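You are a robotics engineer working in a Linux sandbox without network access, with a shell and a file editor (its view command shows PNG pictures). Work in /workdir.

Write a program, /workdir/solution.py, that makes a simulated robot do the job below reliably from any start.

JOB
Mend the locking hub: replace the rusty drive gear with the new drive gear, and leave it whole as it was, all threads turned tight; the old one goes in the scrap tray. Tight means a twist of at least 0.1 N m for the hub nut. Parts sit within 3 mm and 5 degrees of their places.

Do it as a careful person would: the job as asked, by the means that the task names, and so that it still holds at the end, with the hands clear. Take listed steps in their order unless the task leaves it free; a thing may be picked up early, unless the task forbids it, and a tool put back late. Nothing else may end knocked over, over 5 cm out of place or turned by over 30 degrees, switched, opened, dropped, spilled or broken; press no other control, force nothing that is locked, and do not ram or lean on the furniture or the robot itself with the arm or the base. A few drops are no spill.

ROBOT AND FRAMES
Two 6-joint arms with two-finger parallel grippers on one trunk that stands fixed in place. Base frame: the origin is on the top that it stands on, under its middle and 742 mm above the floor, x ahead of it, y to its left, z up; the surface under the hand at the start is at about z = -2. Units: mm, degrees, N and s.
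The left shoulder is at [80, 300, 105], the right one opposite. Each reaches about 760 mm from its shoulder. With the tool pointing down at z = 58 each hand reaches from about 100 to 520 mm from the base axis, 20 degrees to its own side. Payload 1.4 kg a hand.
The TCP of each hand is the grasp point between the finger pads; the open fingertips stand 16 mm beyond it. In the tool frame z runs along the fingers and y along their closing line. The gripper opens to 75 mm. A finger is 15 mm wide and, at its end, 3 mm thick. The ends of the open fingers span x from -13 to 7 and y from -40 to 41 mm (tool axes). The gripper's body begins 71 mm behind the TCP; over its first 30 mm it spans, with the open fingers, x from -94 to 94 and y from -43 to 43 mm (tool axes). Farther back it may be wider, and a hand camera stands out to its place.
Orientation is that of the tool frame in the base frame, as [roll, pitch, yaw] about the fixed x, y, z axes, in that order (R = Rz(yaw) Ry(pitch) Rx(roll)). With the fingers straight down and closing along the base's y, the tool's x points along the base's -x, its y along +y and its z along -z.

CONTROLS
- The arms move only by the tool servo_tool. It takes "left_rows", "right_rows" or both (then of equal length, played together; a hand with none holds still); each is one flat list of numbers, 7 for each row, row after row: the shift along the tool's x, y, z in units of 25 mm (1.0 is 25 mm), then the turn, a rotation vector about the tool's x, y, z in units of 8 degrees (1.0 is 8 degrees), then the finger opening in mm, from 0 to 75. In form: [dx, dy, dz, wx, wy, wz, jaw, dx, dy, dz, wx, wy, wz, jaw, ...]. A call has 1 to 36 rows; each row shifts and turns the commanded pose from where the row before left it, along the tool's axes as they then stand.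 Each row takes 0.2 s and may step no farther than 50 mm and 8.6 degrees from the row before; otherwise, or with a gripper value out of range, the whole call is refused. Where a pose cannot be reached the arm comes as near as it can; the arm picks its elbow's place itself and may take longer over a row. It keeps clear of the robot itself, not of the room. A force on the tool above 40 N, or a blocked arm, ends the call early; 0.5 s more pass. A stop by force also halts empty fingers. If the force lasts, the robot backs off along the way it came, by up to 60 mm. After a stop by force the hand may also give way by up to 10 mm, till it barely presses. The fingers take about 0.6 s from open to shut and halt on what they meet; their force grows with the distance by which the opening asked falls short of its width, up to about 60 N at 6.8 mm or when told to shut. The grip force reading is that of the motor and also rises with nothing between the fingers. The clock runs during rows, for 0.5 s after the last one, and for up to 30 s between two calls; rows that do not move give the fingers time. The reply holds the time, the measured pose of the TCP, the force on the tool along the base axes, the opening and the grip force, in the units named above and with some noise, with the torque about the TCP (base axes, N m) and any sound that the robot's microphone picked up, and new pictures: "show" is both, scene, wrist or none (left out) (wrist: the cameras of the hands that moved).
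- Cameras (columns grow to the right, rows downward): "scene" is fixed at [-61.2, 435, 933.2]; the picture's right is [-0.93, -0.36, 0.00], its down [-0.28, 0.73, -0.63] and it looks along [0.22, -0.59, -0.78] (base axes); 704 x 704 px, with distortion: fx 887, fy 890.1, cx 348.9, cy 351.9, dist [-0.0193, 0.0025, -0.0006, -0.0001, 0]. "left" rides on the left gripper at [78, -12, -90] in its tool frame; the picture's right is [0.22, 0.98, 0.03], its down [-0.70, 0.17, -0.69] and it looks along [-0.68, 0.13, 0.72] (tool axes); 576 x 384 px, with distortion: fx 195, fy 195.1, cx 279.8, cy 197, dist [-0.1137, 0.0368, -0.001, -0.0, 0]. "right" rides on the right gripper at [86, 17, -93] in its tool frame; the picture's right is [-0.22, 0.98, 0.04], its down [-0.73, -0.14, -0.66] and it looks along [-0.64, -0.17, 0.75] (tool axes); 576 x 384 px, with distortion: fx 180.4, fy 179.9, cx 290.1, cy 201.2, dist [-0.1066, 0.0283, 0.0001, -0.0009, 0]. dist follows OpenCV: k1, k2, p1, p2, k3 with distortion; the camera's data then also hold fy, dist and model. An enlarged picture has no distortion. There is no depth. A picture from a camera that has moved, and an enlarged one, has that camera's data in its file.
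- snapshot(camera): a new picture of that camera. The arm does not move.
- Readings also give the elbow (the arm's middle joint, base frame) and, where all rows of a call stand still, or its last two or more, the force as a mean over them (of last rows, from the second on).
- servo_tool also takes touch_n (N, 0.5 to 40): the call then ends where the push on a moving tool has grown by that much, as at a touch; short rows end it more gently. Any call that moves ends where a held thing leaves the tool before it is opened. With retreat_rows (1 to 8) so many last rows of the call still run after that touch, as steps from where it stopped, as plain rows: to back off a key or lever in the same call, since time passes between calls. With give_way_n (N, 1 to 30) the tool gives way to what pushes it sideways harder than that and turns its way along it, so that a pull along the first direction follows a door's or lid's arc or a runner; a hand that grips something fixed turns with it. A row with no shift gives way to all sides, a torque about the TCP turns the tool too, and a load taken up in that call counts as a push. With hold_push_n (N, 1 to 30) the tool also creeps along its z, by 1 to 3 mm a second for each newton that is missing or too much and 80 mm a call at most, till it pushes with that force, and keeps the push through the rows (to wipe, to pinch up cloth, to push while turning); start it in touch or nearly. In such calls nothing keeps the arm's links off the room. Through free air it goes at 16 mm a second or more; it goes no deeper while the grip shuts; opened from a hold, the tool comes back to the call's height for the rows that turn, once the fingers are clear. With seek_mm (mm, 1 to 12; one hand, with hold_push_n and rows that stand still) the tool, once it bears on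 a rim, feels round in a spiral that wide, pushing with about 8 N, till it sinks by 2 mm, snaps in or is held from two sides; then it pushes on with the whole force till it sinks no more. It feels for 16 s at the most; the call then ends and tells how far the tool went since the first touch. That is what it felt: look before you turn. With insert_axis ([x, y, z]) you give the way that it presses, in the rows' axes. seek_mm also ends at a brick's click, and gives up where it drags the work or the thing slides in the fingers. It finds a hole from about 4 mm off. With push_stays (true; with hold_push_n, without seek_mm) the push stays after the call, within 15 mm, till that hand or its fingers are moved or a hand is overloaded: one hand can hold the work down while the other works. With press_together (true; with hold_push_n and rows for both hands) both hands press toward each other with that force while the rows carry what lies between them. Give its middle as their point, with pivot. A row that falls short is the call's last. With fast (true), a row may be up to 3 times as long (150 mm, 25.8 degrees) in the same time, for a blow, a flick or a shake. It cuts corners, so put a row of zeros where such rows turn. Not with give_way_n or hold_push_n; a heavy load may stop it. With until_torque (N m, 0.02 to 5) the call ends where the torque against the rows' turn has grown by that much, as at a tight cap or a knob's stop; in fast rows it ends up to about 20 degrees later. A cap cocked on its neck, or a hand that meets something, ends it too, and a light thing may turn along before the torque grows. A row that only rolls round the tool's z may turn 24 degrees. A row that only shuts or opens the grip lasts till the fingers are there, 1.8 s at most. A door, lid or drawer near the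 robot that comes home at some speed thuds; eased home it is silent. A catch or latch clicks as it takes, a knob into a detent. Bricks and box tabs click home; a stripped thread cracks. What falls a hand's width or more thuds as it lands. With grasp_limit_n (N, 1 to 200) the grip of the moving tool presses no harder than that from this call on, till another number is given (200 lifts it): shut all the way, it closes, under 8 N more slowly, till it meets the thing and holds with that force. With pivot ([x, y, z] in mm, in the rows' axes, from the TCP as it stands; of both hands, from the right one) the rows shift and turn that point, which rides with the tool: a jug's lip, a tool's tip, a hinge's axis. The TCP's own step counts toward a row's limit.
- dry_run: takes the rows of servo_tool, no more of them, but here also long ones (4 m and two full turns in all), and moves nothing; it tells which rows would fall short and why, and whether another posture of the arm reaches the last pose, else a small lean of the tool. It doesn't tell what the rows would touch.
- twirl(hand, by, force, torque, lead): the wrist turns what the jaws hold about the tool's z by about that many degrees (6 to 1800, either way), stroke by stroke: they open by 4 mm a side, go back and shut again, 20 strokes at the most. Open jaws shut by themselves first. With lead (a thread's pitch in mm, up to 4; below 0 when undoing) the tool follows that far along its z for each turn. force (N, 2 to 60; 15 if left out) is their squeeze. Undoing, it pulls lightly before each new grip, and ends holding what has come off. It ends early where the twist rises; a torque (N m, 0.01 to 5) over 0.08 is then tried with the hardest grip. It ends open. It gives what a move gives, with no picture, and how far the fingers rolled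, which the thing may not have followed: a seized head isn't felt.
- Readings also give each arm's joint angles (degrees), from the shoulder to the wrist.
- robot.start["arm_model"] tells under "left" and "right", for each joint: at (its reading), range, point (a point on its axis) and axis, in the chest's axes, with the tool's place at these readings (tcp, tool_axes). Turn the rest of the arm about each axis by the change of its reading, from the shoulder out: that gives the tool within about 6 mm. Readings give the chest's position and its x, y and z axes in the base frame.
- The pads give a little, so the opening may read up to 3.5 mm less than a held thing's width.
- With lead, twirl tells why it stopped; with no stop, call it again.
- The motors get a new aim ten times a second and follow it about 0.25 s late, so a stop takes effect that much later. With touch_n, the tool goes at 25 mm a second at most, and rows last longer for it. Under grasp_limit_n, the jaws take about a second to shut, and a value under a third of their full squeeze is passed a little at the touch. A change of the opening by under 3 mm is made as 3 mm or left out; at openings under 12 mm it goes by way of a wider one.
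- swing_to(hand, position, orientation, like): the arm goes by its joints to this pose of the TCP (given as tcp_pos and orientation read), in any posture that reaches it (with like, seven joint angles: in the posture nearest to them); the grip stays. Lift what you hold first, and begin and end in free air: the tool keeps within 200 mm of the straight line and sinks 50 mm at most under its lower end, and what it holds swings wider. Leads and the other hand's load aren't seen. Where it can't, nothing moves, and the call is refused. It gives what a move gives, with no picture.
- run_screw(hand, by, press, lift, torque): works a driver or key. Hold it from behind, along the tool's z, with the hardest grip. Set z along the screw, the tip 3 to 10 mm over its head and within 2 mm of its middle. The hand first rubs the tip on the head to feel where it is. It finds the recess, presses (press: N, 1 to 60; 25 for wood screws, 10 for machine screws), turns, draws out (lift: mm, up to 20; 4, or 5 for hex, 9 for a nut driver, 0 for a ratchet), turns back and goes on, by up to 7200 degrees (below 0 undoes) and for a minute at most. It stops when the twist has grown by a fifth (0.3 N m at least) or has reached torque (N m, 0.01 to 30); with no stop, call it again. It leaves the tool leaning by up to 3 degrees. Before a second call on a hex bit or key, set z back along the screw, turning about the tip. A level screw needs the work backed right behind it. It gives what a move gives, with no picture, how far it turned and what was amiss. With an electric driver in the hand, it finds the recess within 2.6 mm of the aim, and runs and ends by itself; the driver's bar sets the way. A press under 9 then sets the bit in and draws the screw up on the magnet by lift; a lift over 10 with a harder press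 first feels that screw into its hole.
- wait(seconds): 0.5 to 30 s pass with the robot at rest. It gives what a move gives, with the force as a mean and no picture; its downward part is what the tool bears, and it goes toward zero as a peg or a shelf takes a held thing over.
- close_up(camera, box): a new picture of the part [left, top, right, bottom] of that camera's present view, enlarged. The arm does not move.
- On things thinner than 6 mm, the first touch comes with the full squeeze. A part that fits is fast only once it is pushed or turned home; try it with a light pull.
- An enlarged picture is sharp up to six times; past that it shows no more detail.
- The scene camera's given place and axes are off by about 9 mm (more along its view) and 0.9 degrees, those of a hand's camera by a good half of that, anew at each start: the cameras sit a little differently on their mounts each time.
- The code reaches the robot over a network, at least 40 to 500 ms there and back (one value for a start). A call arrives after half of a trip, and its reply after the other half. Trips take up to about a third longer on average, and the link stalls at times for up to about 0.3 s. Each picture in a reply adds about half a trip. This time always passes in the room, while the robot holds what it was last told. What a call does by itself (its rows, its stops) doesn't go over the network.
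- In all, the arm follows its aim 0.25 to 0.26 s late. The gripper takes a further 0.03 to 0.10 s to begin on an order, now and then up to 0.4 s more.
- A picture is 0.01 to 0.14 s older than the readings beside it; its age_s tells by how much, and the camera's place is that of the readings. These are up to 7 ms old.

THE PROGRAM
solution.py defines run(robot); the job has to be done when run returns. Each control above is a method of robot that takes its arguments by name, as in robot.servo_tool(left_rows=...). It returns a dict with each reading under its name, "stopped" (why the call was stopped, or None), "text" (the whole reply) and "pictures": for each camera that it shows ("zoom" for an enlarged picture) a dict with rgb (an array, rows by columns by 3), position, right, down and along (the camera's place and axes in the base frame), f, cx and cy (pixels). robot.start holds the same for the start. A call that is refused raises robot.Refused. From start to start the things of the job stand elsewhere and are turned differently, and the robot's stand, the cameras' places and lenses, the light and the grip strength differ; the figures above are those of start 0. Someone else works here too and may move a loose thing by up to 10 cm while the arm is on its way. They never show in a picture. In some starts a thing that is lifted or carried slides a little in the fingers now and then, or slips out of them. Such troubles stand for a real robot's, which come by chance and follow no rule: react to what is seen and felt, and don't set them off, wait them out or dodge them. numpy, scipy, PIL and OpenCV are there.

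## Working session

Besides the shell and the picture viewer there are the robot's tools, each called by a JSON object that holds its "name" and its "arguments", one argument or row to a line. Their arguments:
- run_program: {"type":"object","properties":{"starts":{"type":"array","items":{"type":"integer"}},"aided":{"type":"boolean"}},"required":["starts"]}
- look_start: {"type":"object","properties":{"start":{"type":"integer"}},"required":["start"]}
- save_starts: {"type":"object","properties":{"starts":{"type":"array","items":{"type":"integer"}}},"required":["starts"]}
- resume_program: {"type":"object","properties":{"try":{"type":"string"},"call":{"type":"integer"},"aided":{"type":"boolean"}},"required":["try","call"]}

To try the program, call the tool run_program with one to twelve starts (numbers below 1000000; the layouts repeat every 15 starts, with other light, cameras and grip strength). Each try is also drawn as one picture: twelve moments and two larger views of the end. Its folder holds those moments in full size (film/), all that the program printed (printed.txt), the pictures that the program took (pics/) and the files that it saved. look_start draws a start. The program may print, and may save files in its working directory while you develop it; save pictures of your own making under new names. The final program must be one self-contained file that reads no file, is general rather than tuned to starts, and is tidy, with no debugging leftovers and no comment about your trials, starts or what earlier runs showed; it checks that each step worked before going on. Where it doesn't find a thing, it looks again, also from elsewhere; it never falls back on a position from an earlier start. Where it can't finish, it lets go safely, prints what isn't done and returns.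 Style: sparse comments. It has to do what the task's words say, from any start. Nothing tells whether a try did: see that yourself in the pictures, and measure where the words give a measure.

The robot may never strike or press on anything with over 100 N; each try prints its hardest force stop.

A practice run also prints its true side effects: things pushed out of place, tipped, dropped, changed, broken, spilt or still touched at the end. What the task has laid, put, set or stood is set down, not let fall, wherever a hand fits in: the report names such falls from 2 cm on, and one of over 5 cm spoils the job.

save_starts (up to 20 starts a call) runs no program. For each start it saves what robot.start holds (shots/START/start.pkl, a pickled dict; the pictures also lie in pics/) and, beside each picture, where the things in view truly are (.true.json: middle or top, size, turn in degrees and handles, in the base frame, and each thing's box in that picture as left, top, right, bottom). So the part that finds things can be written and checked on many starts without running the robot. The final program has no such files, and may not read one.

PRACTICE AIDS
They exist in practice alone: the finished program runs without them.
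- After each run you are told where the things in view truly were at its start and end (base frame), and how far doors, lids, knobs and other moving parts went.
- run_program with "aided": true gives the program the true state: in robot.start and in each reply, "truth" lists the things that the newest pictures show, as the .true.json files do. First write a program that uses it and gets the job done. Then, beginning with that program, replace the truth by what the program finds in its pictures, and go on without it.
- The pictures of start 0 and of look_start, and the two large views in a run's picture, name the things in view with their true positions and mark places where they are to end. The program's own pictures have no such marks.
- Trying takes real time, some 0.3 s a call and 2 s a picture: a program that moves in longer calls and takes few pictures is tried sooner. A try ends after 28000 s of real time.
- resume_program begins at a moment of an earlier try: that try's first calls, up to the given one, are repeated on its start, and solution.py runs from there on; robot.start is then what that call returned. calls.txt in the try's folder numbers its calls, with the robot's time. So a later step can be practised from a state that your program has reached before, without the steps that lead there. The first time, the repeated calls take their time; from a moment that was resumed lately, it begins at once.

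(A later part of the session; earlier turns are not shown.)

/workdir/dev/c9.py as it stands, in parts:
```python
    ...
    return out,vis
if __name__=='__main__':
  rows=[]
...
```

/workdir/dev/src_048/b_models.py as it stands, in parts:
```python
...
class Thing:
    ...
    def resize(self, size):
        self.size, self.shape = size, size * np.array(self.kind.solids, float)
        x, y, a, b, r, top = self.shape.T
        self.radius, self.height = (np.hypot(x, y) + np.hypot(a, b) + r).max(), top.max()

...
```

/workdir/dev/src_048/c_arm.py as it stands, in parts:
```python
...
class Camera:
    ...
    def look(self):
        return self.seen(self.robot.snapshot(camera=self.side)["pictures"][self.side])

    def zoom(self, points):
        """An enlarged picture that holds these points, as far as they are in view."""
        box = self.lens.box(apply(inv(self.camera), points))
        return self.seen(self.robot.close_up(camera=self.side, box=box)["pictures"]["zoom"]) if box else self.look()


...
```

```bash
cd /workdir/dev; cat src/b_models.py; cat dv.py; cat mk; cat x_drop.py x_cap.py
```

```text
# Sizes of the hub and its parts at scale 1. Each frame has its origin under the thing's middle.
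STUD_CIRCLE, STUD_TOP, STUD_ANGLES = 37., 117.2, (0, 120, 240)
BODY_TOP, GEAR_SEAT, SPRING_SEAT, SHAFT_TOP, CAP_TOP = 53., 54.8, 78.2, 93.4, 103.
NUT_HEIGHT, PITCH, THREAD_TOP = 11., 1.25, 112.5


def finger_edges(eye, jaw):
    outer = [[5.55, 24.2, -50.9], [5.75, 14, -26.9], [5.6, 7.77, -11.73], [5.62, 3, 15]]
    tip = [[6.38, 2.3, 14.66], [6.38, 1.1, 14.66]]
    back = [[5.6, 0, 15.3], [-5.17, 0, 15.4], [-17.3, 0, 1.9], [-31.1, .96, -13.3], [-44.9, 1.88, -28.6]]
    front = [[5.6, 0, 15.3], [5.6, 0, 2], [5.6, 2.28, -35]]
    parts = []
    for side in (1, -1):
        E = np.vstack([stroke(outer, 10), stroke(tip, 4), stroke(back if side * eye[1] < jaw / 2 else front, 8)])
        E[:, 1] += jaw / 2
        parts.append(E * [1, side, 1, side, 1, side])
    return mark(np.vstack(parts), DARK)


def finger_hulls(jaw):
    tip = [[6, 0, 15.5], [6, 3, 15.5], [-5.5, 0, 15.5], [6, 8, -12], [6, .5, -12], [-30, .5, -12]]
    root = [[6, 8, -12], [6, .5, -12], [-30, .5, -12], [6, 25, -52], [6, 25, -71], [6, 2, -71], [-80, 2, -71]]
    hulls = [(np.array(h) + [0, jaw / 2, 0]) * [1, side, 1] for h in (tip, root) for side in (1, -1)]
    return hulls + [np.array([[x, y, z] for x in (-80, -10) for y in (-70, 70) for z in (-55, -100)])]


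def hand_balls(jaw):
    back = stroke([[-4.6, 1, 15], [-17, 1, 1.5], [-44, 3, -29], [-70, 5, -58]], 5)[:, :3]
    front = stroke([[4.6, 2, 15], [4.6, 6.8, -12], [4.6, 23, -51], [-60, 23, -66]], 5)[:, :3]
    side = stroke([[-4, 2, 15], [-14, 6, -12], [-30, 21, -51]], 4)[:, :3]
    finger = np.insert(np.vstack([[[4.6, 1.5, 14.5], [-4.2, 1.5, 14.5]], back, front, side]), 3, 1, axis=1)
    body = [[x, y, -91, 22] for x in (-72, -44, -16) for y in (-24, 24)]
    body += [[20, 0, -90, 16], [50, 0, -90, 16], [-44, 0, -135, 40], [-44, 0, -180, 40]]
    return np.vstack([(finger + [0, jaw / 2, 0, 0]) * [1, way, 1, 1] for way in (1, -1)] + [body])


def hub_edges(eye, capped=True, dial=False):
    plate = outline(lambda r, z: polygon(r, z, 4, 25), [(93.5, 0), (95, 1.4), (95, 4.4), (93.5, 5.9)], eye)
    flange = outline(lambda r, z: ring(r, z, 80), [(80.4, 6), (81.9, 7.4), (81.9, 16.5), (80.4, 18)], eye)
    parts = [mark(plate, BLUE), mark(flange * BACKWARDS, BLUE), mark(ring(48, 52.45, 40), ANY, .5)]
    parts += [mark(polygon(4, 11.7, 6, 1, polar(115.9, a)), BRIGHT) for a in range(45, 360, 90)]
    parts += [mark(ring(4.7, 46.25, 14, polar(68, a)), BRIGHT) for a in range(30, 360, 60)]
    parts += [mark(ring(2.7, STUD_TOP, 16, polar(STUD_CIRCLE, a)), BRIGHT) for a in STUD_ANGLES]
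    posts = [(0, 0, 80, 8, 16), (0, 0, 47, 18, 52.4)] + [(*polar(68, a), 6.5, 18, 44) for a in range(30, 360, 60)]
    if dial:
        parts.append(mark(ring(23.8, 104.4, 40), RED, .5))
    if capped:
        posts += [(0, 0, 32, 55, 103)] + [(0, y, 7.5, 106, 124) for y in (-12, 0, 12)]
        posts += [(*polar(STUD_CIRCLE, a), 11, 55, 114) for a in STUD_ANGLES]
    else:
        posts += [(0, 0, 24, 55, 100)] + [(*polar(STUD_CIRCLE, a), 5, 55, 114) for a in STUD_ANGLES]
    return unhidden(parts, eye, posts)


def hub_rough(eye):
    parts = [mark(polygon(95, 3, 4, 12), BLUE), mark(ring(82, 12, 36) * BACKWARDS, BLUE), mark(ring(24, 105, 24), RED)]
    return unhidden(parts, eye, [(0, 0, 47, 18, 100)])


def nut_edges(eye):
    top, posts = ring(6.32, NUT_HEIGHT, 30), [(0, 0, 8.3, 0, 1)]
    flange = mark(outline(lambda r, z: ring(r, z, 30), [(8.62, .3), (8.62, 1)], eye), GOLD)
    if eye[2] > NUT_HEIGHT:
        parts = [mark(top), mark(ring(4.26, NUT_HEIGHT, 24) * BACKWARDS, GOLD)]
    else:
        parts = [mark(top[top[:, :2] @ eye[:2] > 0] * BACKWARDS, GOLD)]
    if eye[2] < 0:
        parts.append(mark(ring(4.26, 0, 24), ANY, .6))
    for a in range(30, 390, 60):
        corner = polar(7.48, a)
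        if max(polar(1, a + side) @ (eye[:2] - corner) for side in (30, -30)) > 0:
            parts.append(mark(stroke([[*corner, 2.2], [*corner, 9.8]], 8)))
    return np.r_[unhidden([flange], eye, [(0, 0, 7.3, 2, NUT_HEIGHT)]), unhidden(parts, eye, posts)]


TUBES = polar(STUD_CIRCLE, STUD_ANGLES).T
CAP_POSTS = ([(0, 0, 29.2, .3, 48.4)] + [(*tube, 9.2, .3, 49.4) for tube in TUBES]
             + [(0, y, 4.9, 52, 66) for y in range(-10, 11, 5)])
CAP_RED = np.r_[stroke([[0, -13, 58], [0, 13, 58], [0, 13, 64], [0, -13, 64]], 6), ring(19, 52, 16)]
CAP_GREY = np.vstack([ring(r, z, n, c) for z in (6, 18, 30, 42)
                      for r, n, c in [(22, 8, (0, 0))] + [(4, 2, tube) for tube in TUBES]])


def cap_lines(eye):
    """The edges of the cap's dial, of the dial's grip and of the metal, hidden ones included."""
    grip = [outline(lambda r, z: oblong(5.9 + r, 15.95 + r, z, 8), [(0, 51), (0, 66.2), (-1.5, 67.7)], eye)]
    grip += [stroke([[x, y, 53], [x, y, 66]], 5) for x in (-5.4, 5.4) for y in (-15.5, 15.5)
             if (eye[0] / x > 1) != (eye[1] / y > 1)]
    metal = [np.r_[ring(r, top, n, c), ring(r, 1. if eye[2] > 60 else .1, n, c), flanks(r, 2, 47, 12, eye, c)]
             for c, r, top, n in [((0, 0), 29.7, 48.7, 56)] + [(tube, 9.76, 49.7, 20) for tube in TUBES]]
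    return outline(lambda r, z: ring(r, z, 50), [(23.8, 49.8), (23.8, 51.8)], eye), np.vstack(grip), np.vstack(metal)


def cap_edges(eye):
    dial, *plain = cap_lines(eye)
    if eye[2] > 60:
        plain += [ring(5.6, 49.7, 14, tube) for tube in TUBES]
    elif eye[2] < -10:
        plain += [ring(26.7, 0, 40)] + [ring(4.63, 0, 14, tube) for tube in TUBES]
    return thinned(unhidden([mark(dial, RED), mark(np.vstack(plain))], eye, CAP_POSTS), eye, 2.2)


def cap_rough(eye):
    dial, grip, metal = cap_lines(eye)
    E = unhidden([mark(np.r_[dial, skyline(grip, eye, CAP_POSTS)], RED, 2), mark(metal)], eye, CAP_POSTS)
    return np.r_[thinned(E, eye, 6), thinned(mark(skyline(metal, eye, CAP_POSTS), BLUE), eye, 8)]


def spring_edges(eye):
    turned = np.arange(-72, 1) * 22.5
    coil = np.c_[polar(18, turned + 90).T, 14.6 + 2.83 * turned / 360]
    E, wire = stroke(coil, 3), stroke(coil, 7)[:, :3] - eye
    side = np.c_[1.55 * unit(np.cross(E[:, 3:], eye - E[:, :3])), 0 * E[:, 3:]]
    rays = unit(np.r_[E + 1.5 * side, E - 1.5 * side][:, :3] - eye)
    clear = ((wire ** 2).sum(1) - (rays @ wire.T) ** 2).min(1) > 4
    return mark(np.r_[E + side, (E - side) * BACKWARDS][clear], YELLOW)


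GEAR_FACE = np.r_[star([(19.2, 2.15), (20.37, 1.13), (22.6, .41)], 21, 18, 1),
                  star([(15.55, 3.97), (13.59, 1.63)], 21, 6, 4) * BACKWARDS]
GEAR_FOOT = star([(18.93, 2.52), (23.84, 1.04)], 2.5, 18, 2)
GEAR_RIDGES = np.vstack([stroke(apply(spin(a), [[23.84, w, 3], [23.84, w, 18]]), 7)
                         for a in range(0, 360, 20) for w in (-1.04, 1.04)])


def gear_edges(eye):
    if eye[2] < 10.5:
        return gear_edges(eye * (1, -1, -1) + (0, 0, 21)) * (1, -1, -1, 1, -1, -1, 1, 1) + (0, 0, 21, 0, 0, 0, 0, 0)
    facing = lambda E: E[(unit(E[:, :2]) * unit(eye[:2] - E[:, :2])).sum(1) > .3]
    steep = np.clip((eye[2] - 21) / norm(eye) / .4, .08, 1)
    ridges = [mark(facing(GEAR_RIDGES), ANY, 1 - steep), mark(flanks(23.4, 3, 18, 12, eye), ANY, 1 - steep)]
    return np.vstack([mark(GEAR_FACE, ANY, steep), mark(facing(GEAR_FOOT), ANY, .5)] + ridges * bool(steep < 1))


def washer_edges(eye):
    E = outline(lambda r, z: ring(r, z, 130), [(23, .3), (23, 4.2)], eye)
    return mark(E[E[:, :2] @ eye[:2] > 0])


def gear_rough(eye):
    if abs(eye[2] - 21) < .25 * norm(eye):
        return drum(23, 2, 19, BLUE)(eye)
    return mark(np.r_[ring(20.3, 21, 24), ring(14.6, 21, 20) * BACKWARDS], BLUE)


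# A solid is (x, y, half length, half width, rounding, top). grips gives the width for each heading of
# the hand and high the fingertips' height there; waist is where a tumbled thing is taken, wall a ring's
# thickness, and entry the height in the hub at which the fit begins.
Kind = namedtuple("Kind", "name solids edges rough period grips high waist wall lean force entry", defaults=[None] * 10)

HUB = Kind("hub", [(0, 0, 95, 95, 0, 6), (0, 0, 0, 0, 82, 18), (0, 0, 0, 0, 48, BODY_TOP), (0, 0, 0, 0, 13, SHAFT_TOP)]
           + [(*polar(115.9, a), 0, 0, 6, 12) for a in range(45, 360, 90)]
           + [(*polar(68, a), 0, 0, 6.5, 47) for a in range(30, 360, 60)]
           + [(*polar(STUD_CIRCLE, a), 0, 0, 4, STUD_TOP) for a in STUD_ANGLES], hub_edges, hub_rough, 90)
NUT = Kind("nut", [(0, 0, 0, 0, 8.7, NUT_HEIGHT)], nut_edges, drum(8, 0, 10, GOLD), 60,
           dict.fromkeys(range(0, 360, 60), 12.6), high=4.6, waist=3, lean=0, force=40, entry=STUD_TOP)
CAP = Kind("cap", [(0, 0, 0, 0, 30, 50), (0, 0, 0, 0, 24, 52), (0, 0, 6, 16, 0, 68)]
           + [(*polar(STUD_CIRCLE, a), 0, 0, 10, 50) for a in STUD_ANGLES], cap_edges, cap_rough, 360,
           {90: 12, 270: 12, 0: 32, 180: 32}, high=56.5, waist=62, lean=20, force=200, entry=STUD_TOP)
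SPRING = Kind("spring", [(0, 0, 0, 0, 19.6, 16.4)], spring_edges, drum(19.5, 2, 14, YELLOW), 360,
              dict.fromkeys(STUD_ANGLES, 39), high=4.5, waist=8, wall=3, lean=0, force=30, entry=SHAFT_TOP)
NEW_GEAR = Kind("new gear", [(0, 0, 0, 0, 23.8, 21)], gear_edges, gear_rough, 60,
                dict.fromkeys(range(0, 360, 20), 46), high=9, waist=11.5, wall=8, lean=0, force=200, entry=SHAFT_TOP)
OLD_GEAR = NEW_GEAR._replace(name="rusty gear", rough=drum(23, 2, 20, RED))
WASHER = Kind("washer", [(0, 0, 0, 0, 23, 4.2)], washer_edges, period=0)


def tray_kind(a, b):
    walls = [(x * (a - 3), 0, 0, b - 3, 3, 31) for x in (-1, 1)] + [(0, y * (b - 3), a - 3, 0, 3, 31) for y in (-1, 1)]
    return Kind("scrap tray", [(0, 0, a, b, 0, 3)] + walls)


class Thing:
    def __init__(self, kind, pose, size=1., seat=None):
        self.kind, self.name, self.pose, self.seat = kind, kind.name, pose, seat
        self.lost, self.stops = False, []
        self.resize(size)

    def resize(self, size):
        self.size, self.shape = size, size * np.array(self.kind.solids, float)
        x, y, a, b, r, top = self.shape.T
        self.radius, self.height = (np.hypot(x, y) + np.hypot(a, b) + r).max(), top.max()

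    @property
    def at(self):
        return self.pose[:3, 3]

    @property
    def yaw(self):
        return bearing(self.pose[:2, 0])

    @property
    def middle(self):
        return apply(self.pose, (0, 0, self.height / 2))

    @property
    def top(self):
        return apply(self.pose, self.hull())[:, 2].max()

    @property
    def tumbled(self):
        return tilt(self.pose) > 9

    def model(self, **options):
        return scaled(self.kind.edges, self.size, **options)

    def spot(self, z, r=0., angle=0.):
        return self.pose @ frame(self.size * np.r_[polar(r, angle), z])

    def hull(self, margin=0.):
        return np.vstack([ring(np.hypot(a, b) + r + margin, z, 12, (x, y))[:, :3]
                          for x, y, a, b, r, top in self.shape for z in (0, top)])

    def solids(self):
        S = self.shape
        middles = apply(self.pose, np.c_[S[:, :2], S[:, 5]])
        if self.tumbled:
            return np.array([[*self.middle[:2], 0, 0, self.radius, self.top, 0]])
        return np.c_[middles[:, :2], S[:, 2:5], middles[:, 2], np.full(len(S), self.yaw)]

    def grasps(self):
        """The tool's poses in this thing's frame for taking it, each with its width and its merit."""
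        kind, tips = self.kind, (0, 0, self.kind.high * self.size)
        return [(hand(tips, a, lean) @ frame((0, 0, -TIP)), width * self.size, -width - abs(lean))
                for a, width in kind.grips.items() for lean in (kind.lean, 25, -28)]

    def rescues(self):
        """The same for a thing that has tumbled or is hemmed in: the fingers close level, from any side."""
        kind, axis, options = self.kind, self.pose[:3, 2], []
        headings = bearing(axis) + np.arange(0, 360, 30 if abs(axis[2]) > .85 else 90)
        tools = inv(self.pose) @ [hand(self.at, a, lean) for a in headings for lean in range(-36, 37, 9)]
        if kind is CAP and axis[2] < .75:
            return list(self.tube_grasps(tools))
        for grasp in frame((0, 0, kind.waist * self.size)) @ tools @ frame((0, 0, min(.4 * self.radius, 6) - TIP)):
            x, y, z = abs(grasp[:3, 1])
            if z < .4:
                width = self.size * (12 * x + 32 * y) if kind is CAP else 2 * self.radius - 2
                merit = 2 * min(tilt(grasp), 150) + .3 * tilt(grasp) - width - 400
                options.append((grasp, width, merit))
                if kind.wall and tilt(grasp) > 160:
                    options.append((grasp @ frame((0, self.radius - kind.wall / 2, 0)), kind.wall, merit - 40))
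            elif z > .9 and kind is not CAP:
                options.append((grasp, self.height, tilt(self.pose @ grasp) - 450))
        return options

    def tube_grasps(self, tools):
        """Ways to take the cap by one of its tubes, with the fingers clear of its body."""
        (r, top), width = self.shape[0, 4:], 2 * self.shape[-1, 4]
        fingers = hand_balls(width)[:, :3]
        for tube, z, roll in product(TUBES, (6, 24), (0, -18, 18, -36, 36)):
            for grasp in frame(self.size * np.r_[tube, z], (0, 0, roll)) @ tools @ frame((0, 0, 3 - TIP)):
                P, skew = apply(grasp, fingers), abs(grasp[2, 1])
                if skew < .3 and np.maximum(norm(P[:, :2], axis=1) - r, abs(P[:, 2] - top / 2) - top / 2).min() > 1:
                    yield grasp, width, 2.3 * tilt(grasp) + z - abs(roll) - 100 * skew - abs(tube @ grasp[:2, 1]) - 450

    def lies(self, middle, tilts):
        """Poses of this thing with its middle at this point, for each tilt toward so many sides."""
        return [frame(middle, (0, 0, side)) @ frame(w=(0, -angle, 0)) @ frame((0, 0, -self.height / 2))
                for angle, sides in tilts.items() for side in np.arange(sides) * 360 / sides]

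    def seats(self):
        return np.array([self.seat @ spin(a) for a in range(0, 360, self.kind.period)])
import os,pickle,glob,json,sys,time
os.environ.setdefault('OMP_NUM_THREADS','1');os.environ.setdefault('OPENBLAS_NUM_THREADS','1')
for _f in sorted(glob.glob(os.path.dirname(os.path.abspath(__file__))+'/src/*.py')): exec(compile(open(_f).read(),_f,'exec'))
np.set_printoptions(precision=2,suppress=True,linewidth=170)
def pose_r(r,h):
    T=frame(r[h+'_tcp_pos']); T[:3,:3]=Rotation.from_euler('xyz',r[h+'_orientation'],degrees=True).as_matrix(); return T
def draw(v,uvs,k=1.5,crop=None,cols=((0,255,0),(255,0,255),(255,255,0)),gain=1,txt=None):
    im=cv2.resize(np.clip(v.rgb[...,::-1]*float(gain),0,255).astype(np.uint8),None,fx=k,fy=k,interpolation=cv2.INTER_CUBIC if k>=1 else cv2.INTER_AREA)
    for uv,col in zip(uvs,cols):
        for p in uv:
            if abs(p).max()<3000: cv2.circle(im,tuple(int(x) for x in np.round(((p+.5)*k-.5)*16)),16 if k>1 else 10,col,-1,cv2.LINE_AA,4)
    if crop is not None: im=np.ascontiguousarray(im[int(crop[1]*k):int(crop[3]*k),int(crop[0]*k):int(crop[2]*k)])
    if txt: cv2.putText(im,txt,(4,16),0,.5,(0,255,255),1,cv2.LINE_AA)
    return im
def uv_of(shot,T):
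    v,c,m=shot; M=inv(c)@T; uv=v.normals(M,m(inv(M)[:3,3]))[0]; return uv[v.shows(uv)]
def tile(ims,cols,out='t.png'):
    H=max(i.shape[0] for i in ims);W=max(i.shape[1] for i in ims); m=np.zeros((-(-len(ims)//cols)*H,cols*W,3),np.uint8)
    for k,i in enumerate(ims):
        r,c=divmod(k,cols); m[r*H:r*H+i.shape[0],c*W:c*W+i.shape[1]]=i
    cv2.imwrite('/workdir/dev/'+out,m)
def truth_hub(tr):
    nuts=np.array([t['centre'] for t in tr if t['name']=='hub nut']); cap=[t for t in tr if t['name']=='hub cap'][0]
    s=np.mean(np.array(cap['size'])/[84,77,68]); z=[t for t in tr if t['name']=='scrap tray'][0]['foot_top_z'][0]
    return frame([*nuts.mean(0)[:2],z],[0,0,cap['yaw']+90]),s
def bundle(groups,G,names,prior=.5,rounds=5,sig=(2,1.5,1,.7,.6),verbose=True):
    """groups: list of dict(shots=[(view,cam,modelfn(G,eye))],T,guess,doubt). Shape derivative by nearest-sample matching."""
    from scipy.spatial import cKDTree
    for it in range(rounds):
        sg=sig[min(it,len(sig)-1)]; data=[]
        for g in groups:
            Js=[];Jg=[];off=[];val=[]
            for v,c,m in g['shots']:
                M=inv(c)@g['T']; eye=inv(M)[:3,3]; E0=m(G,eye); uv,n=v.normals(M,E0); ok=v.shows(uv)
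                if ok.sum()<2: continue
                E=E0[ok];uv=uv[ok];n=n[ok]
                pl,wo=v.edges(uv,n,E[:,7].astype(int),10); off.append(pl[:,20]); val.append(wo[:,20]*E[:,6])
                Js.append(np.stack([((v.project(apply(M@step(d),E[:,:3]))-uv)*n).sum(1) for d in 1e-3*np.eye(6)],1)*1e3)
                cols=[]
                for k in names:
                    E1=m({**G,k:G[k]+1e-4},eye)
                    P=E1[ok,:3] if len(E1)==len(E0) else E1[cKDTree(E1[:,:3]).query(E[:,:3])[1],:3]
                    dd=((v.project(apply(M,P))-uv)*n).sum(1)*1e4; cols.append(np.where(abs(dd)<100,dd,0))
                Jg.append(np.stack(cols,1))
            data.append([np.concatenate(a) for a in(Js,Jg,off,val)])
        y=np.zeros(len(names)); xs=[np.zeros(6) for g in groups]
        for inner in range(25):
            A=np.eye(len(names))/prior**2; b=np.zeros(len(names)); keep=[]
            for g,(J,Jg,off,val),x in zip(groups,data,xs):
                w=val/(1+((off-J@x-Jg@y)/sg)**2)**2/sg**2; D=np.array(g['doubt'],float)**-2
                Pm=inv(J.T*w@J+np.diag(D)); C=Jg.T*w@J; r=J.T*w@off+D*gap(g['T'],g['guess'])
                A+=Jg.T*w@Jg-C@Pm@C.T; b+=Jg.T*w@off-C@Pm@r; keep.append((Pm,C,r))
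            y=np.linalg.solve(A,b); xs=[Pm@(r-C.T@y) for Pm,C,r in keep]
        for k,d in zip(names,y): G[k]=float(G[k]+d)
        sh=[]
        for g,x,(J,Jg,off,val) in zip(groups,xs,data):
            g['T']=g['T']@step(x); sh.append(np.mean(np.exp(-.5*((off-J@x-Jg@y)/.8)**2)*(val>0)))
        if verbose: print('round',it,'share',np.round(np.mean(sh),3),'max step',np.round(abs(y).max(),2))
    print({k:round(G[k],2) for k in names}); return np.sqrt(np.diag(inv(A)))
def kept(run,tag=None):
    out=[]
    for i,f in enumerate(sorted(glob.glob(f'/workdir/runs/{run}/keep/*.pkl'))):
        k=pickle.load(open(f,'rb')); k['i']=i
        if tag and not k['tag'].startswith(tag): continue
        k['rgb']=cv2.imdecode(k['jpg'],1); C=k['camera']
        v=View(dict(rgb=k['rgb'],f=k['f'][0],fy=k['f'][1],cx=k['c'][0],cy=k['c'][1],dist=k['dist'],position=C[:3,3],right=C[:3,0],down=C[:3,1],along=C[:3,2])); v.open=cv2.imdecode(k['open'],0); k['v']=v; out.append(k)
    return out
def uv_of(shot,T):
    v,m=shot[0],shot[-1]; M=inv(v.pose if len(shot)==2 else shot[1])@T; uv=v.normals(M,m(inv(M)[:3,3]))[0]; return uv[v.shows(uv)]
def state(run,i):
    class U(pickle.Unpickler):
        def persistent_load(s,n): return globals().get(n)
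    return U(open(f'/workdir/runs/{run}/state{i}.pkl','rb')).load()[1]
log=keep=lambda *a,**k:None
Arm.barred=[]
Thing.stops=[]
#!/bin/bash
# mk FROM UPTO extra...
cd /workdir/dev; (cat src/*.py devlog.py; echo "FROM=$1; UPTO=$2"; cat devrun.py "${@:3}") > ../solution.py; python3 -m py_compile ../solution.py; rm -rf ../__pycache__; date
import random
_rnd=random.Random()
def drop(job,arm,goal):
    path=job.bench.route(arm,arm.joints_for(goal)[0]); k=_rnd.randrange(0,max(1,len(path)-2)); thing=arm.load
    if k>25: arm.follow(path[:k-5]); path=path[k-5:]; k=5
    real=arm.robot
    class R:
        def servo_tool(s,**o):
            r=o[arm.side+'_rows']
            for i in range(k,len(r)//7): r[7*i+6]=min(75,arm.width+6)
            return real.servo_tool(**o)
    arm.robot=R()
    try: arm.follow(path[:k+4])
    except Stuck: pass
    arm.robot=real
    arm.load=None; thing.lost=True; SPY.wait(seconds=3); job.scene.look(); log('DROP',thing.name,thing.middle.round(),'hub',job.hub.at,truth_of(thing.name,job.hub,np.r_[thing.middle[:2],-500]))
def drills(job,thing,n):
    for i in range(n):
        arm=job.arm
        must(job,lambda:job.fetch(thing,arm),4); log('FETCHED',thing.name)
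        drop(job,arm,raised(job.seat_for(arm)@inv(arm.hold),job.rise(thing.seat)))
        checkpoint(job,100+_K[0])
        job.back_off()
    must(job,lambda:job.remove(thing),4); log('PARKED',thing.name)
def extra(job):
    st=job.steps(); k=int(abs(SPY.start['left_tcp_pos'][0]+SPY.start['right_tcp_pos'][2])*10+.5)%4==0; log('MODE',k)
    if k: return drills(job,job.nuts[0],12)
    for i in (3,4,5,6,7): must(job,st[i][1])
    checkpoint(job,8)
    for t,n in ((job.spring,3),(job.cap,3),(job.new,3)):
        try: drills(job,t,n)
        except Stuck as e:
            log('GAVE UP',t.name,e); job.back_off()
            if job.arm.load: job.unload(job.arm)
            if t.lost: job.bench.things.remove(t); t.pose=frame((900,0,0))
def extra(job):
    t=job.cap
    for i in range(4):
        arm=job.arm
        must(job,lambda:job.fetch(t,arm),5); log('FETCHED',t.name)
        seat=raised(job.seat_for(arm)@inv(arm.hold),job.rise(t.seat))
        if i%2: job.bench.travel(arm,seat); seat=raised(job.free_spot(arm,arm)@inv(arm.hold),42)
        drop(job,arm,seat)
        checkpoint(job,100+i)
        job.back_off()
        tr=truth_of('cap',job.hub)
        if tr and tr[1][2]<-100: log('OFF TABLE'); return
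    must(job,lambda:job.install(t),5); log('INSTALLED',t.name)
```

```bash
cd /workdir/runs; awk '$2>560 && $2<1000' 049_start4005/calls.txt | awk '{printf "%s:%s%s ", $1,$2,substr($4,1,2)}' | fold -w 220; echo; echo; awk '$2>600 && $2<800' 049_start4007/calls.txt | awk '{printf "%s:%s%s ", $1,$2,substr($4,1,2)}' | fold -w 220; cat ../dev/v1.py; cat ../dev/devlog.py ../dev/devrun.py
```

```text
302:560.5se 303:564.8se 304:565.8se 305:569.6se 306:569.7cl 307:570.7se 308:571.7se 309:572.8se 310:577.4se 311:578.7se 312:582.6se 313:582.6cl 314:583.7se 315:584.9se 316:585.8se 317:587.0se 318:591.3se 319:592.9se 320:
594.0se 321:595.0se 322:598.8se 323:598.9cl 324:600.0se 325:600.9se 326:601.9se 327:603.0se 328:607.4se 329:608.9se 330:610.1se 331:611.0se 332:614.9se 333:614.9cl 334:616.0se 335:616.9se 336:617.9se 337:619.2se 338:623.
6se 339:625.1se 340:626.3se 341:627.2se 342:631.1se 343:631.1cl 344:632.2se 345:633.1se 346:634.3se 347:638.6se 348:640.2se 349:641.3se 350:642.3se 351:646.1se 352:646.2cl 353:647.3se 354:648.2se 355:649.2se 356:650.3se 
357:654.7se 358:656.2se 359:657.2se 360:657.2cl 361:664.3se 362:664.3sn 363:664.5cl 364:666.1se 365:667.1se 366:668.2se 367:669.4se 368:670.5se 369:671.7se 370:672.6se 371:674.4se 372:674.5cl 373:679.8se 374:679.8cl 375:
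680.0cl 376:680.1cl 377:682.4se 378:683.4se 379:683.4cl 380:684.8se 381:685.7se 382:688.9se 383:689.8se 384:689.9cl 385:697.9se 386:697.9sn 387:700.2se 388:700.2sn 389:700.3cl 390:701.9se 391:703.5se 392:704.6se 393:705.
8se 394:706.9se 395:707.9se 396:709.6se 397:709.6cl 398:715.5se 399:715.6cl 400:715.7cl 401:715.9cl 402:717.3se 403:718.2se 404:719.2se 405:719.2cl 406:720.5se 407:721.4se 408:722.4se 409:723.9se 410:726.3se 411:726.3cl 
412:733.7se 413:733.8sn 414:733.9cl 415:735.5se 416:736.7se 417:737.8se 418:739.0se 419:740.1se 420:741.3se 421:742.2se 422:744.0se 423:744.0cl 424:748.5se 425:748.6cl 426:748.7cl 427:748.8cl 428:750.7se 429:750.8cl 430:
752.1se 431:753.0se 432:754.0se 433:755.4se 434:756.8se 435:756.8cl 436:758.0se 437:758.1cl 438:760.3se 439:760.4cl 440:765.3se 441:765.4sn 442:767.6se 443:767.7cl 444:769.4se 445:770.5se 446:771.7se 447:772.8se 448:774.
0se 449:774.9se 450:775.9se 451:777.6se 452:777.7cl 453:784.2se 454:784.3cl 455:785.9se 456:786.9se 457:787.8se 458:787.9cl 459:789.1se 460:790.1se 461:791.0se 462:792.5se 463:794.8se 464:795.8se 465:795.8cl 466:802.6se 
467:802.7cl 468:802.8cl 469:802.9cl 470:804.4se 471:805.4se 472:806.3se 473:806.4cl 474:806.5cl 475:806.6cl 476:807.7se 477:808.7se 478:808.7cl 479:808.9cl 480:809.0cl 481:810.1se 482:811.1se 483:812.2se 484:813.4se 485:
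814.5se 486:815.6se 487:816.8se 488:818.0se 489:825.5se 490:826.9se 491:828.0se 492:829.2se 493:830.3se 494:831.5se 495:832.4se 496:833.4se 497:834.9se 498:835.0cl 499:835.1cl 500:835.2cl 501:837.0se 502:840.6se 503:840.
6cl 504:842.1se 505:843.1se 506:843.1cl 507:844.4se 508:845.8se 509:848.1se 510:848.1cl 511:854.8se 512:854.9cl 513:855.0cl 514:855.1cl 515:856.6se 516:857.5se 517:858.5se 518:858.5cl 519:858.7cl 520:858.8cl 521:859.9se 
522:860.8se 523:860.9cl 524:861.0cl 525:861.1cl 526:862.1se 527:863.3se 528:864.4se 529:865.6se 530:866.7se 531:867.9se 532:868.9se 533:869.9se 534:871.4se 535:871.5cl 536:871.6cl 537:871.7cl 538:873.0se 539:874.0se 540:
879.7se 541:879.8cl 542:882.4se 543:883.3se 544:884.3se 545:884.3cl 546:885.7se 547:886.7se 548:887.6se 549:890.0se 550:891.0se 551:891.9se 552:892.0cl 553:894.8se 554:894.9sn 555:896.5se 556:896.6sn 557:896.8cl 558:905.
7se 559:905.8sn 560:906.0cl 561:915.6se 562:915.7sn 563:921.0cl 564:923.5cl 565:925.6cl 566:927.7sn 567:934.6cl 568:937.4cl 569:940.0cl 570:942.7cl 571:951.9se 572:951.9sn 573:982.0cl 574:984.7cl 575:987.3cl 576:995.8se 
577:995.8sn 

300:603.0se 301:604.7se 302:604.8sn 303:608.5se 304:608.6sn 305:608.9cl 306:610.5se 307:612.0se 308:613.2se 309:614.5se 310:615.7se 311:616.8se 312:618.6se 313:618.7cl 314:624.0se 315:624.2cl 316:624.4cl 317:624.6cl 318:
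626.2se 319:627.2se 320:628.3se 321:628.4cl 322:629.8se 323:630.9se 324:631.9se 325:633.4se 326:635.8se 327:635.9cl 328:644.7se 329:644.8sn 330:648.0se 331:648.1sn 332:648.3cl 333:650.1se 334:651.3se 335:652.6se 336:653.
8se 337:655.1se 338:656.3se 339:657.4se 340:659.2se 341:659.3cl 342:665.0se 343:665.1cl 344:665.4cl 345:665.6cl 346:668.0se 347:669.0se 348:670.1se 349:670.2cl 350:671.6se 351:672.6se 352:674.2se 353:675.4se 354:675.6cl 
355:677.1se 356:677.2cl 357:679.8se 358:679.9cl 359:683.8se 360:683.9sn 361:685.5se 362:685.6sn 363:688.6se 364:688.7cl 365:690.6se 366:692.2se 367:693.4se 368:694.7se 369:695.9se 370:697.9se 371:698.0cl 372:703.8se 373:
703.9cl 374:705.7se 375:706.8se 376:706.9cl 377:708.3se 378:709.9se 379:712.3se 380:712.4cl 381:717.1se 382:717.2sn 383:718.2cl 384:720.1cl 385:722.4cl 386:726.3se 387:726.5sn 388:728.0cl 389:730.2cl 390:732.5cl 391:739.
3se 392:739.4sn 393:741.0cl 394:743.5cl 395:745.6cl 396:755.2se 397:755.4sn 398:757.1cl 399:759.6cl 400:761.8cl 401:764.3sn 402:766.4cl 403:769.1cl 404:772.0cl 405:778.9se 406:779.0sn 407:787.5cl 408:790.1cl 409:792.7cl import glob,json,cv2,sys,numpy as np,os
rows=[]
for d in sorted(glob.glob(f'../runs/{sys.argv[1]}_*')):
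    P=sorted(glob.glob(d+'/pics/*.png'),key=lambda p:int(os.path.basename(p).split('_')[0]))
    N=[int(os.path.basename(p).split('_')[0]) for p in P]
    print(d[-4:],' '.join(f"{n}{os.path.basename(p).split('_')[1][0]}" for n,p in zip(N,P) if 'zoom' not in p and n>40))
    tops=[P[i+1] for i in range(1,len(P)-2) if N[i+1]==N[i]+1 and N[i+2]==N[i]+2 and N[i-1]<N[i]-1 and all('zoom' in p for p in P[i:i+3]) and N[i]>75]
    print(len(tops))
    def im(p):
        a=cv2.imread(p); k=190/max(a.shape[:2]); a=cv2.resize(a,None,fx=k,fy=k,interpolation=cv2.INTER_AREA); o=np.zeros((140,190,3),np.uint8); o[:min(140,a.shape[0]),:a.shape[1]]=a[:140]
        cv2.putText(o,d[-4:]+' '+os.path.basename(p).split('_')[0],(3,13),0,.42,(0,255,255),1); return o
    rows.append(np.vstack([im(tops[i]) for i in (5,-27,-24,-20,-16,-11,-6,-1)]+[im(P[-1])]))
cv2.imwrite('t.png',np.hstack(rows))
import os, pickle, sys, time, traceback
np.set_printoptions(precision=2, suppress=True, linewidth=200, legacy='1.25')
_LOG = open('log.txt', 'w', buffering=1)
def log(*a): print(*[round(float(x),2) if isinstance(x,(float,np.floating)) else x for x in a], file=_LOG)
class Spy:
    def __init__(s, robot):
        s.r = robot; s.start = robot.start; s.Refused = robot.Refused; s.n = 0; s.last = robot.start; s.truth = robot.start.get('truth')
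    def __getattr__(s, name):
        def call(**k):
            o = getattr(s.r, name)(**k); s.n += 1
            s.truth = o.get('truth', s.truth)
            if 'time_s' in o and 'left_tcp_pos' in o:
                s.last = o
                h = k.get('hand') or ('left' if 'left_rows' in k else 'right')
                extra = [l for l in o['text'].split('\n') if not l.startswith(('time_s', 'left_', 'right_', 'chest')) and 'joints allow' not in l and 'stops so far' not in l]
                opts = ' '.join(f'{a[:6]}={b}' for a, b in k.items() if not a.endswith('rows'))
                f = lambda v: ','.join(str(x) for x in v)
                log(f"   #{s.n} {name[:2]} {h[0]} {len(k.get(h+'_rows',[]))//7} {opts} t={o['time_s']:.0f} p={f(o[h+'_tcp_pos'])} o={f(o[h+'_orientation'])} F={f(o[h+'_contact_force'])} T={f(o[h+'_torque'])} j={o[h+'_opening']} g={o[h+'_grasp_force']}", *(['!!', o['stopped'] or '', *extra] if extra or o['stopped'] else []))
            return o
        return call
def truth_of(name, hub, near=None):
    name = {'new gear': 'new drive', 'rusty gear': 'rusty', 'cap': 'hub cap'}.get(name, name)
    T = [t for t in SPY.truth or [] if name in t['name'] and 'centre' in t]
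    if not T: return ''
    t = min(T, key=lambda t: norm(np.array(t['centre']) - (near if near is not None else hub.at + (0, 0, 200))))
    return 'T', t['centre'], t['yaw'], t['tilt']
_K = [0]
os.makedirs('keep', exist_ok=True)
def keep(tag, arm, v, skip=False, **k):
    if skip: return
    d = dict(tag=tag, call=SPY.n, jpg=cv2.imencode('.jpg', v.rgb, [1, 96, cv2.IMWRITE_JPEG_SAMPLING_FACTOR, cv2.IMWRITE_JPEG_SAMPLING_FACTOR_444])[1], f=v.f, c=v.c, dist=v.dist, open=cv2.imencode('.png', v.open)[1], camera=v.pose, pose=arm.pose if arm else None, jaw=arm.opening if arm else 0, truth=SPY.truth, **k)
    pickle.dump(d, open(f'keep/{_K[0]:03d}.pkl', 'wb')); _K[0] += 1
class _P(pickle.Pickler):
    def persistent_id(s, o):
        if isinstance(o, Spy): return 'SPY'
        if isinstance(o, (Kind, type)) or callable(o):
            for n, g in globals().items():
                if g is o and (isinstance(o, Kind) or n in ('Kind','Fit') or getattr(o, '__module__', '') == __name__): return n
class _U(pickle.Unpickler):
    def persistent_load(s, n): return globals()[n]
def checkpoint(job, i):
    _P(open(f'state{i}.pkl', 'wb')).dump((SPY.n, job)); log('=== step', i, 'begins after call', SPY.n, 'cpu', round(time.process_time()), 'rss', __import__('resource').getrusage(0).ru_maxrss//1024)
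def restore(path):
    SPY.n, job = _U(open('/workdir/runs/' + path, 'rb')).load()
    for a in job.arms: a.__dict__.setdefault('barred', [])
    return job
def must(job,f,n=7):
    t=job.attempt(f,n)
    if t: raise t
def run(robot):
    global SPY
    SPY=Spy(robot); first=0
    if FROM: job=restore(f'{FROM[0]}/state{FROM[1]}.pkl'); first=FROM[1]
    else: job=Job(SPY)
    try:
        for i,(what,f) in enumerate(job.steps()):
            if i<first: continue
            checkpoint(job,i)
            if i>=UPTO: break
            must(job,f)
        else: checkpoint(job,i+1)
        if 'extra' in globals(): extra(job)
    except Exception:
        log(traceback.format_exc()); print(what,traceback.format_exc()[-200:]); log('=== step GIVEUP'); job.give_up()
```

```bash
cd /workdir/dev; cat > sh.py <<'E'
import sys,glob,cv2,os,numpy as np
# sh.py run cols width n...
run,cols,W=sys.argv[1],int(sys.argv[2]),int(sys.argv[3]); ims=[]
for n in sys.argv[4:]:
    for p in glob.glob(f'../runs/{run}/pics/{int(n):03d}_*.png'):
        a=cv2.imread(p); k=min(W/a.shape[1],W*.75/a.shape[0]); a=cv2.resize(a,None,fx=k,fy=k,interpolation=cv2.INTER_AREA); o=np.zeros((int(W*.75)+1,W,3),np.uint8); o[:a.shape[0],:a.shape[1]]=a
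        cv2.putText(o,os.path.basename(p)[:-4],(3,13),0,.45,(0,255,255),1); ims.append(o)
while len(ims)%cols: ims.append(ims[0]*0)
cv2.imwrite('t.png',np.vstack([np.hstack(ims[i:i+cols]) for i in range(0,len(ims),cols)]))
E
ls ../runs/049_start4005/pics | grep png | awk -F_ '$1>500 && $1<600' | tr '\n' ' '; ls ../runs/049_start4007/pics | grep png | awk -F_ '$1>360 && $1<420' | tr '\n' ' '
```

```text
502_zoom.png 506_zoom.png 513_zoom.png 516_zoom.png 517_zoom.png 518_zoom.png 522_zoom.png 523_zoom.png 524_zoom.png 527_zoom.png 528_zoom.png 529_zoom.png 547_zoom.png 548_zoom.png 549_zoom.png 552_zoom.png 555_zoom.png 560_zoom.png 562_zoom.png 563_zoom.png 564_zoom.png 568_zoom.png 569_zoom.png 570_zoom.png 573_zoom.png 574_zoom.png 575_zoom.png 585_zoom.png 586_zoom.png 587_zoom.png 591_zoom.png 595_zoom.png 364_zoom.png 370_zoom.png 373_left.png 375_left.png 376_zoom.png 385_zoom.png 387_zoom.png 388_zoom.png 389_zoom.png 393_zoom.png 398_zoom.png 400_zoom.png 403_zoom.png 405_left.png 407_left.png 409_zoom.png 416_zoom.png 418_zoom.png 
```

```bash
cd /workdir/dev; cat > sh.py <<'E'
import sys,glob,cv2,os,numpy as np
# sh.py run cols width call0 call1   (calls range)
def pics(run):
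    P=sorted([p for p in glob.glob(f'/workdir/runs/{run}/pics/*.png') if not os.path.basename(p).startswith('000_')],key=lambda p:int(os.path.basename(p).split('_')[0]))
    C=[int(l.split()[0]) for l in open(f'/workdir/runs/{run}/calls.txt') if l.split()[3] in('snapshot','close_up')]
    assert len(P)==len(C),(len(P),len(C))
    return dict(zip(C,P))
if __name__=='__main__':
    run,cols,W=sys.argv[1],int(sys.argv[2]),int(sys.argv[3]); ims=[]
    for n,p in pics(run).items():
        if int(sys.argv[4])<=n<=int(sys.argv[5]):
            a=cv2.imread(p); k=min(W/a.shape[1],W*.75/a.shape[0]); a=cv2.resize(a,None,fx=k,fy=k,interpolation=cv2.INTER_AREA); o=np.zeros((int(W*.75)+1,W,3),np.uint8); o[:a.shape[0],:a.shape[1]]=a
            cv2.putText(o,f'{n} '+os.path.basename(p)[:-4],(3,13),0,.45,(0,255,255),1); ims.append(o)
    while len(ims)%cols: ims.append(ims[0]*0)
    cv2.imwrite('t.png',np.vstack([np.hstack(ims[i:i+cols]) for i in range(0,len(ims),cols)]))
E
python3 sh.py 049_start4005 4 380 540 575; cp t.png t1.png; python3 sh.py 049_start4007 3 480 372 392
```

```text
(no output)
```

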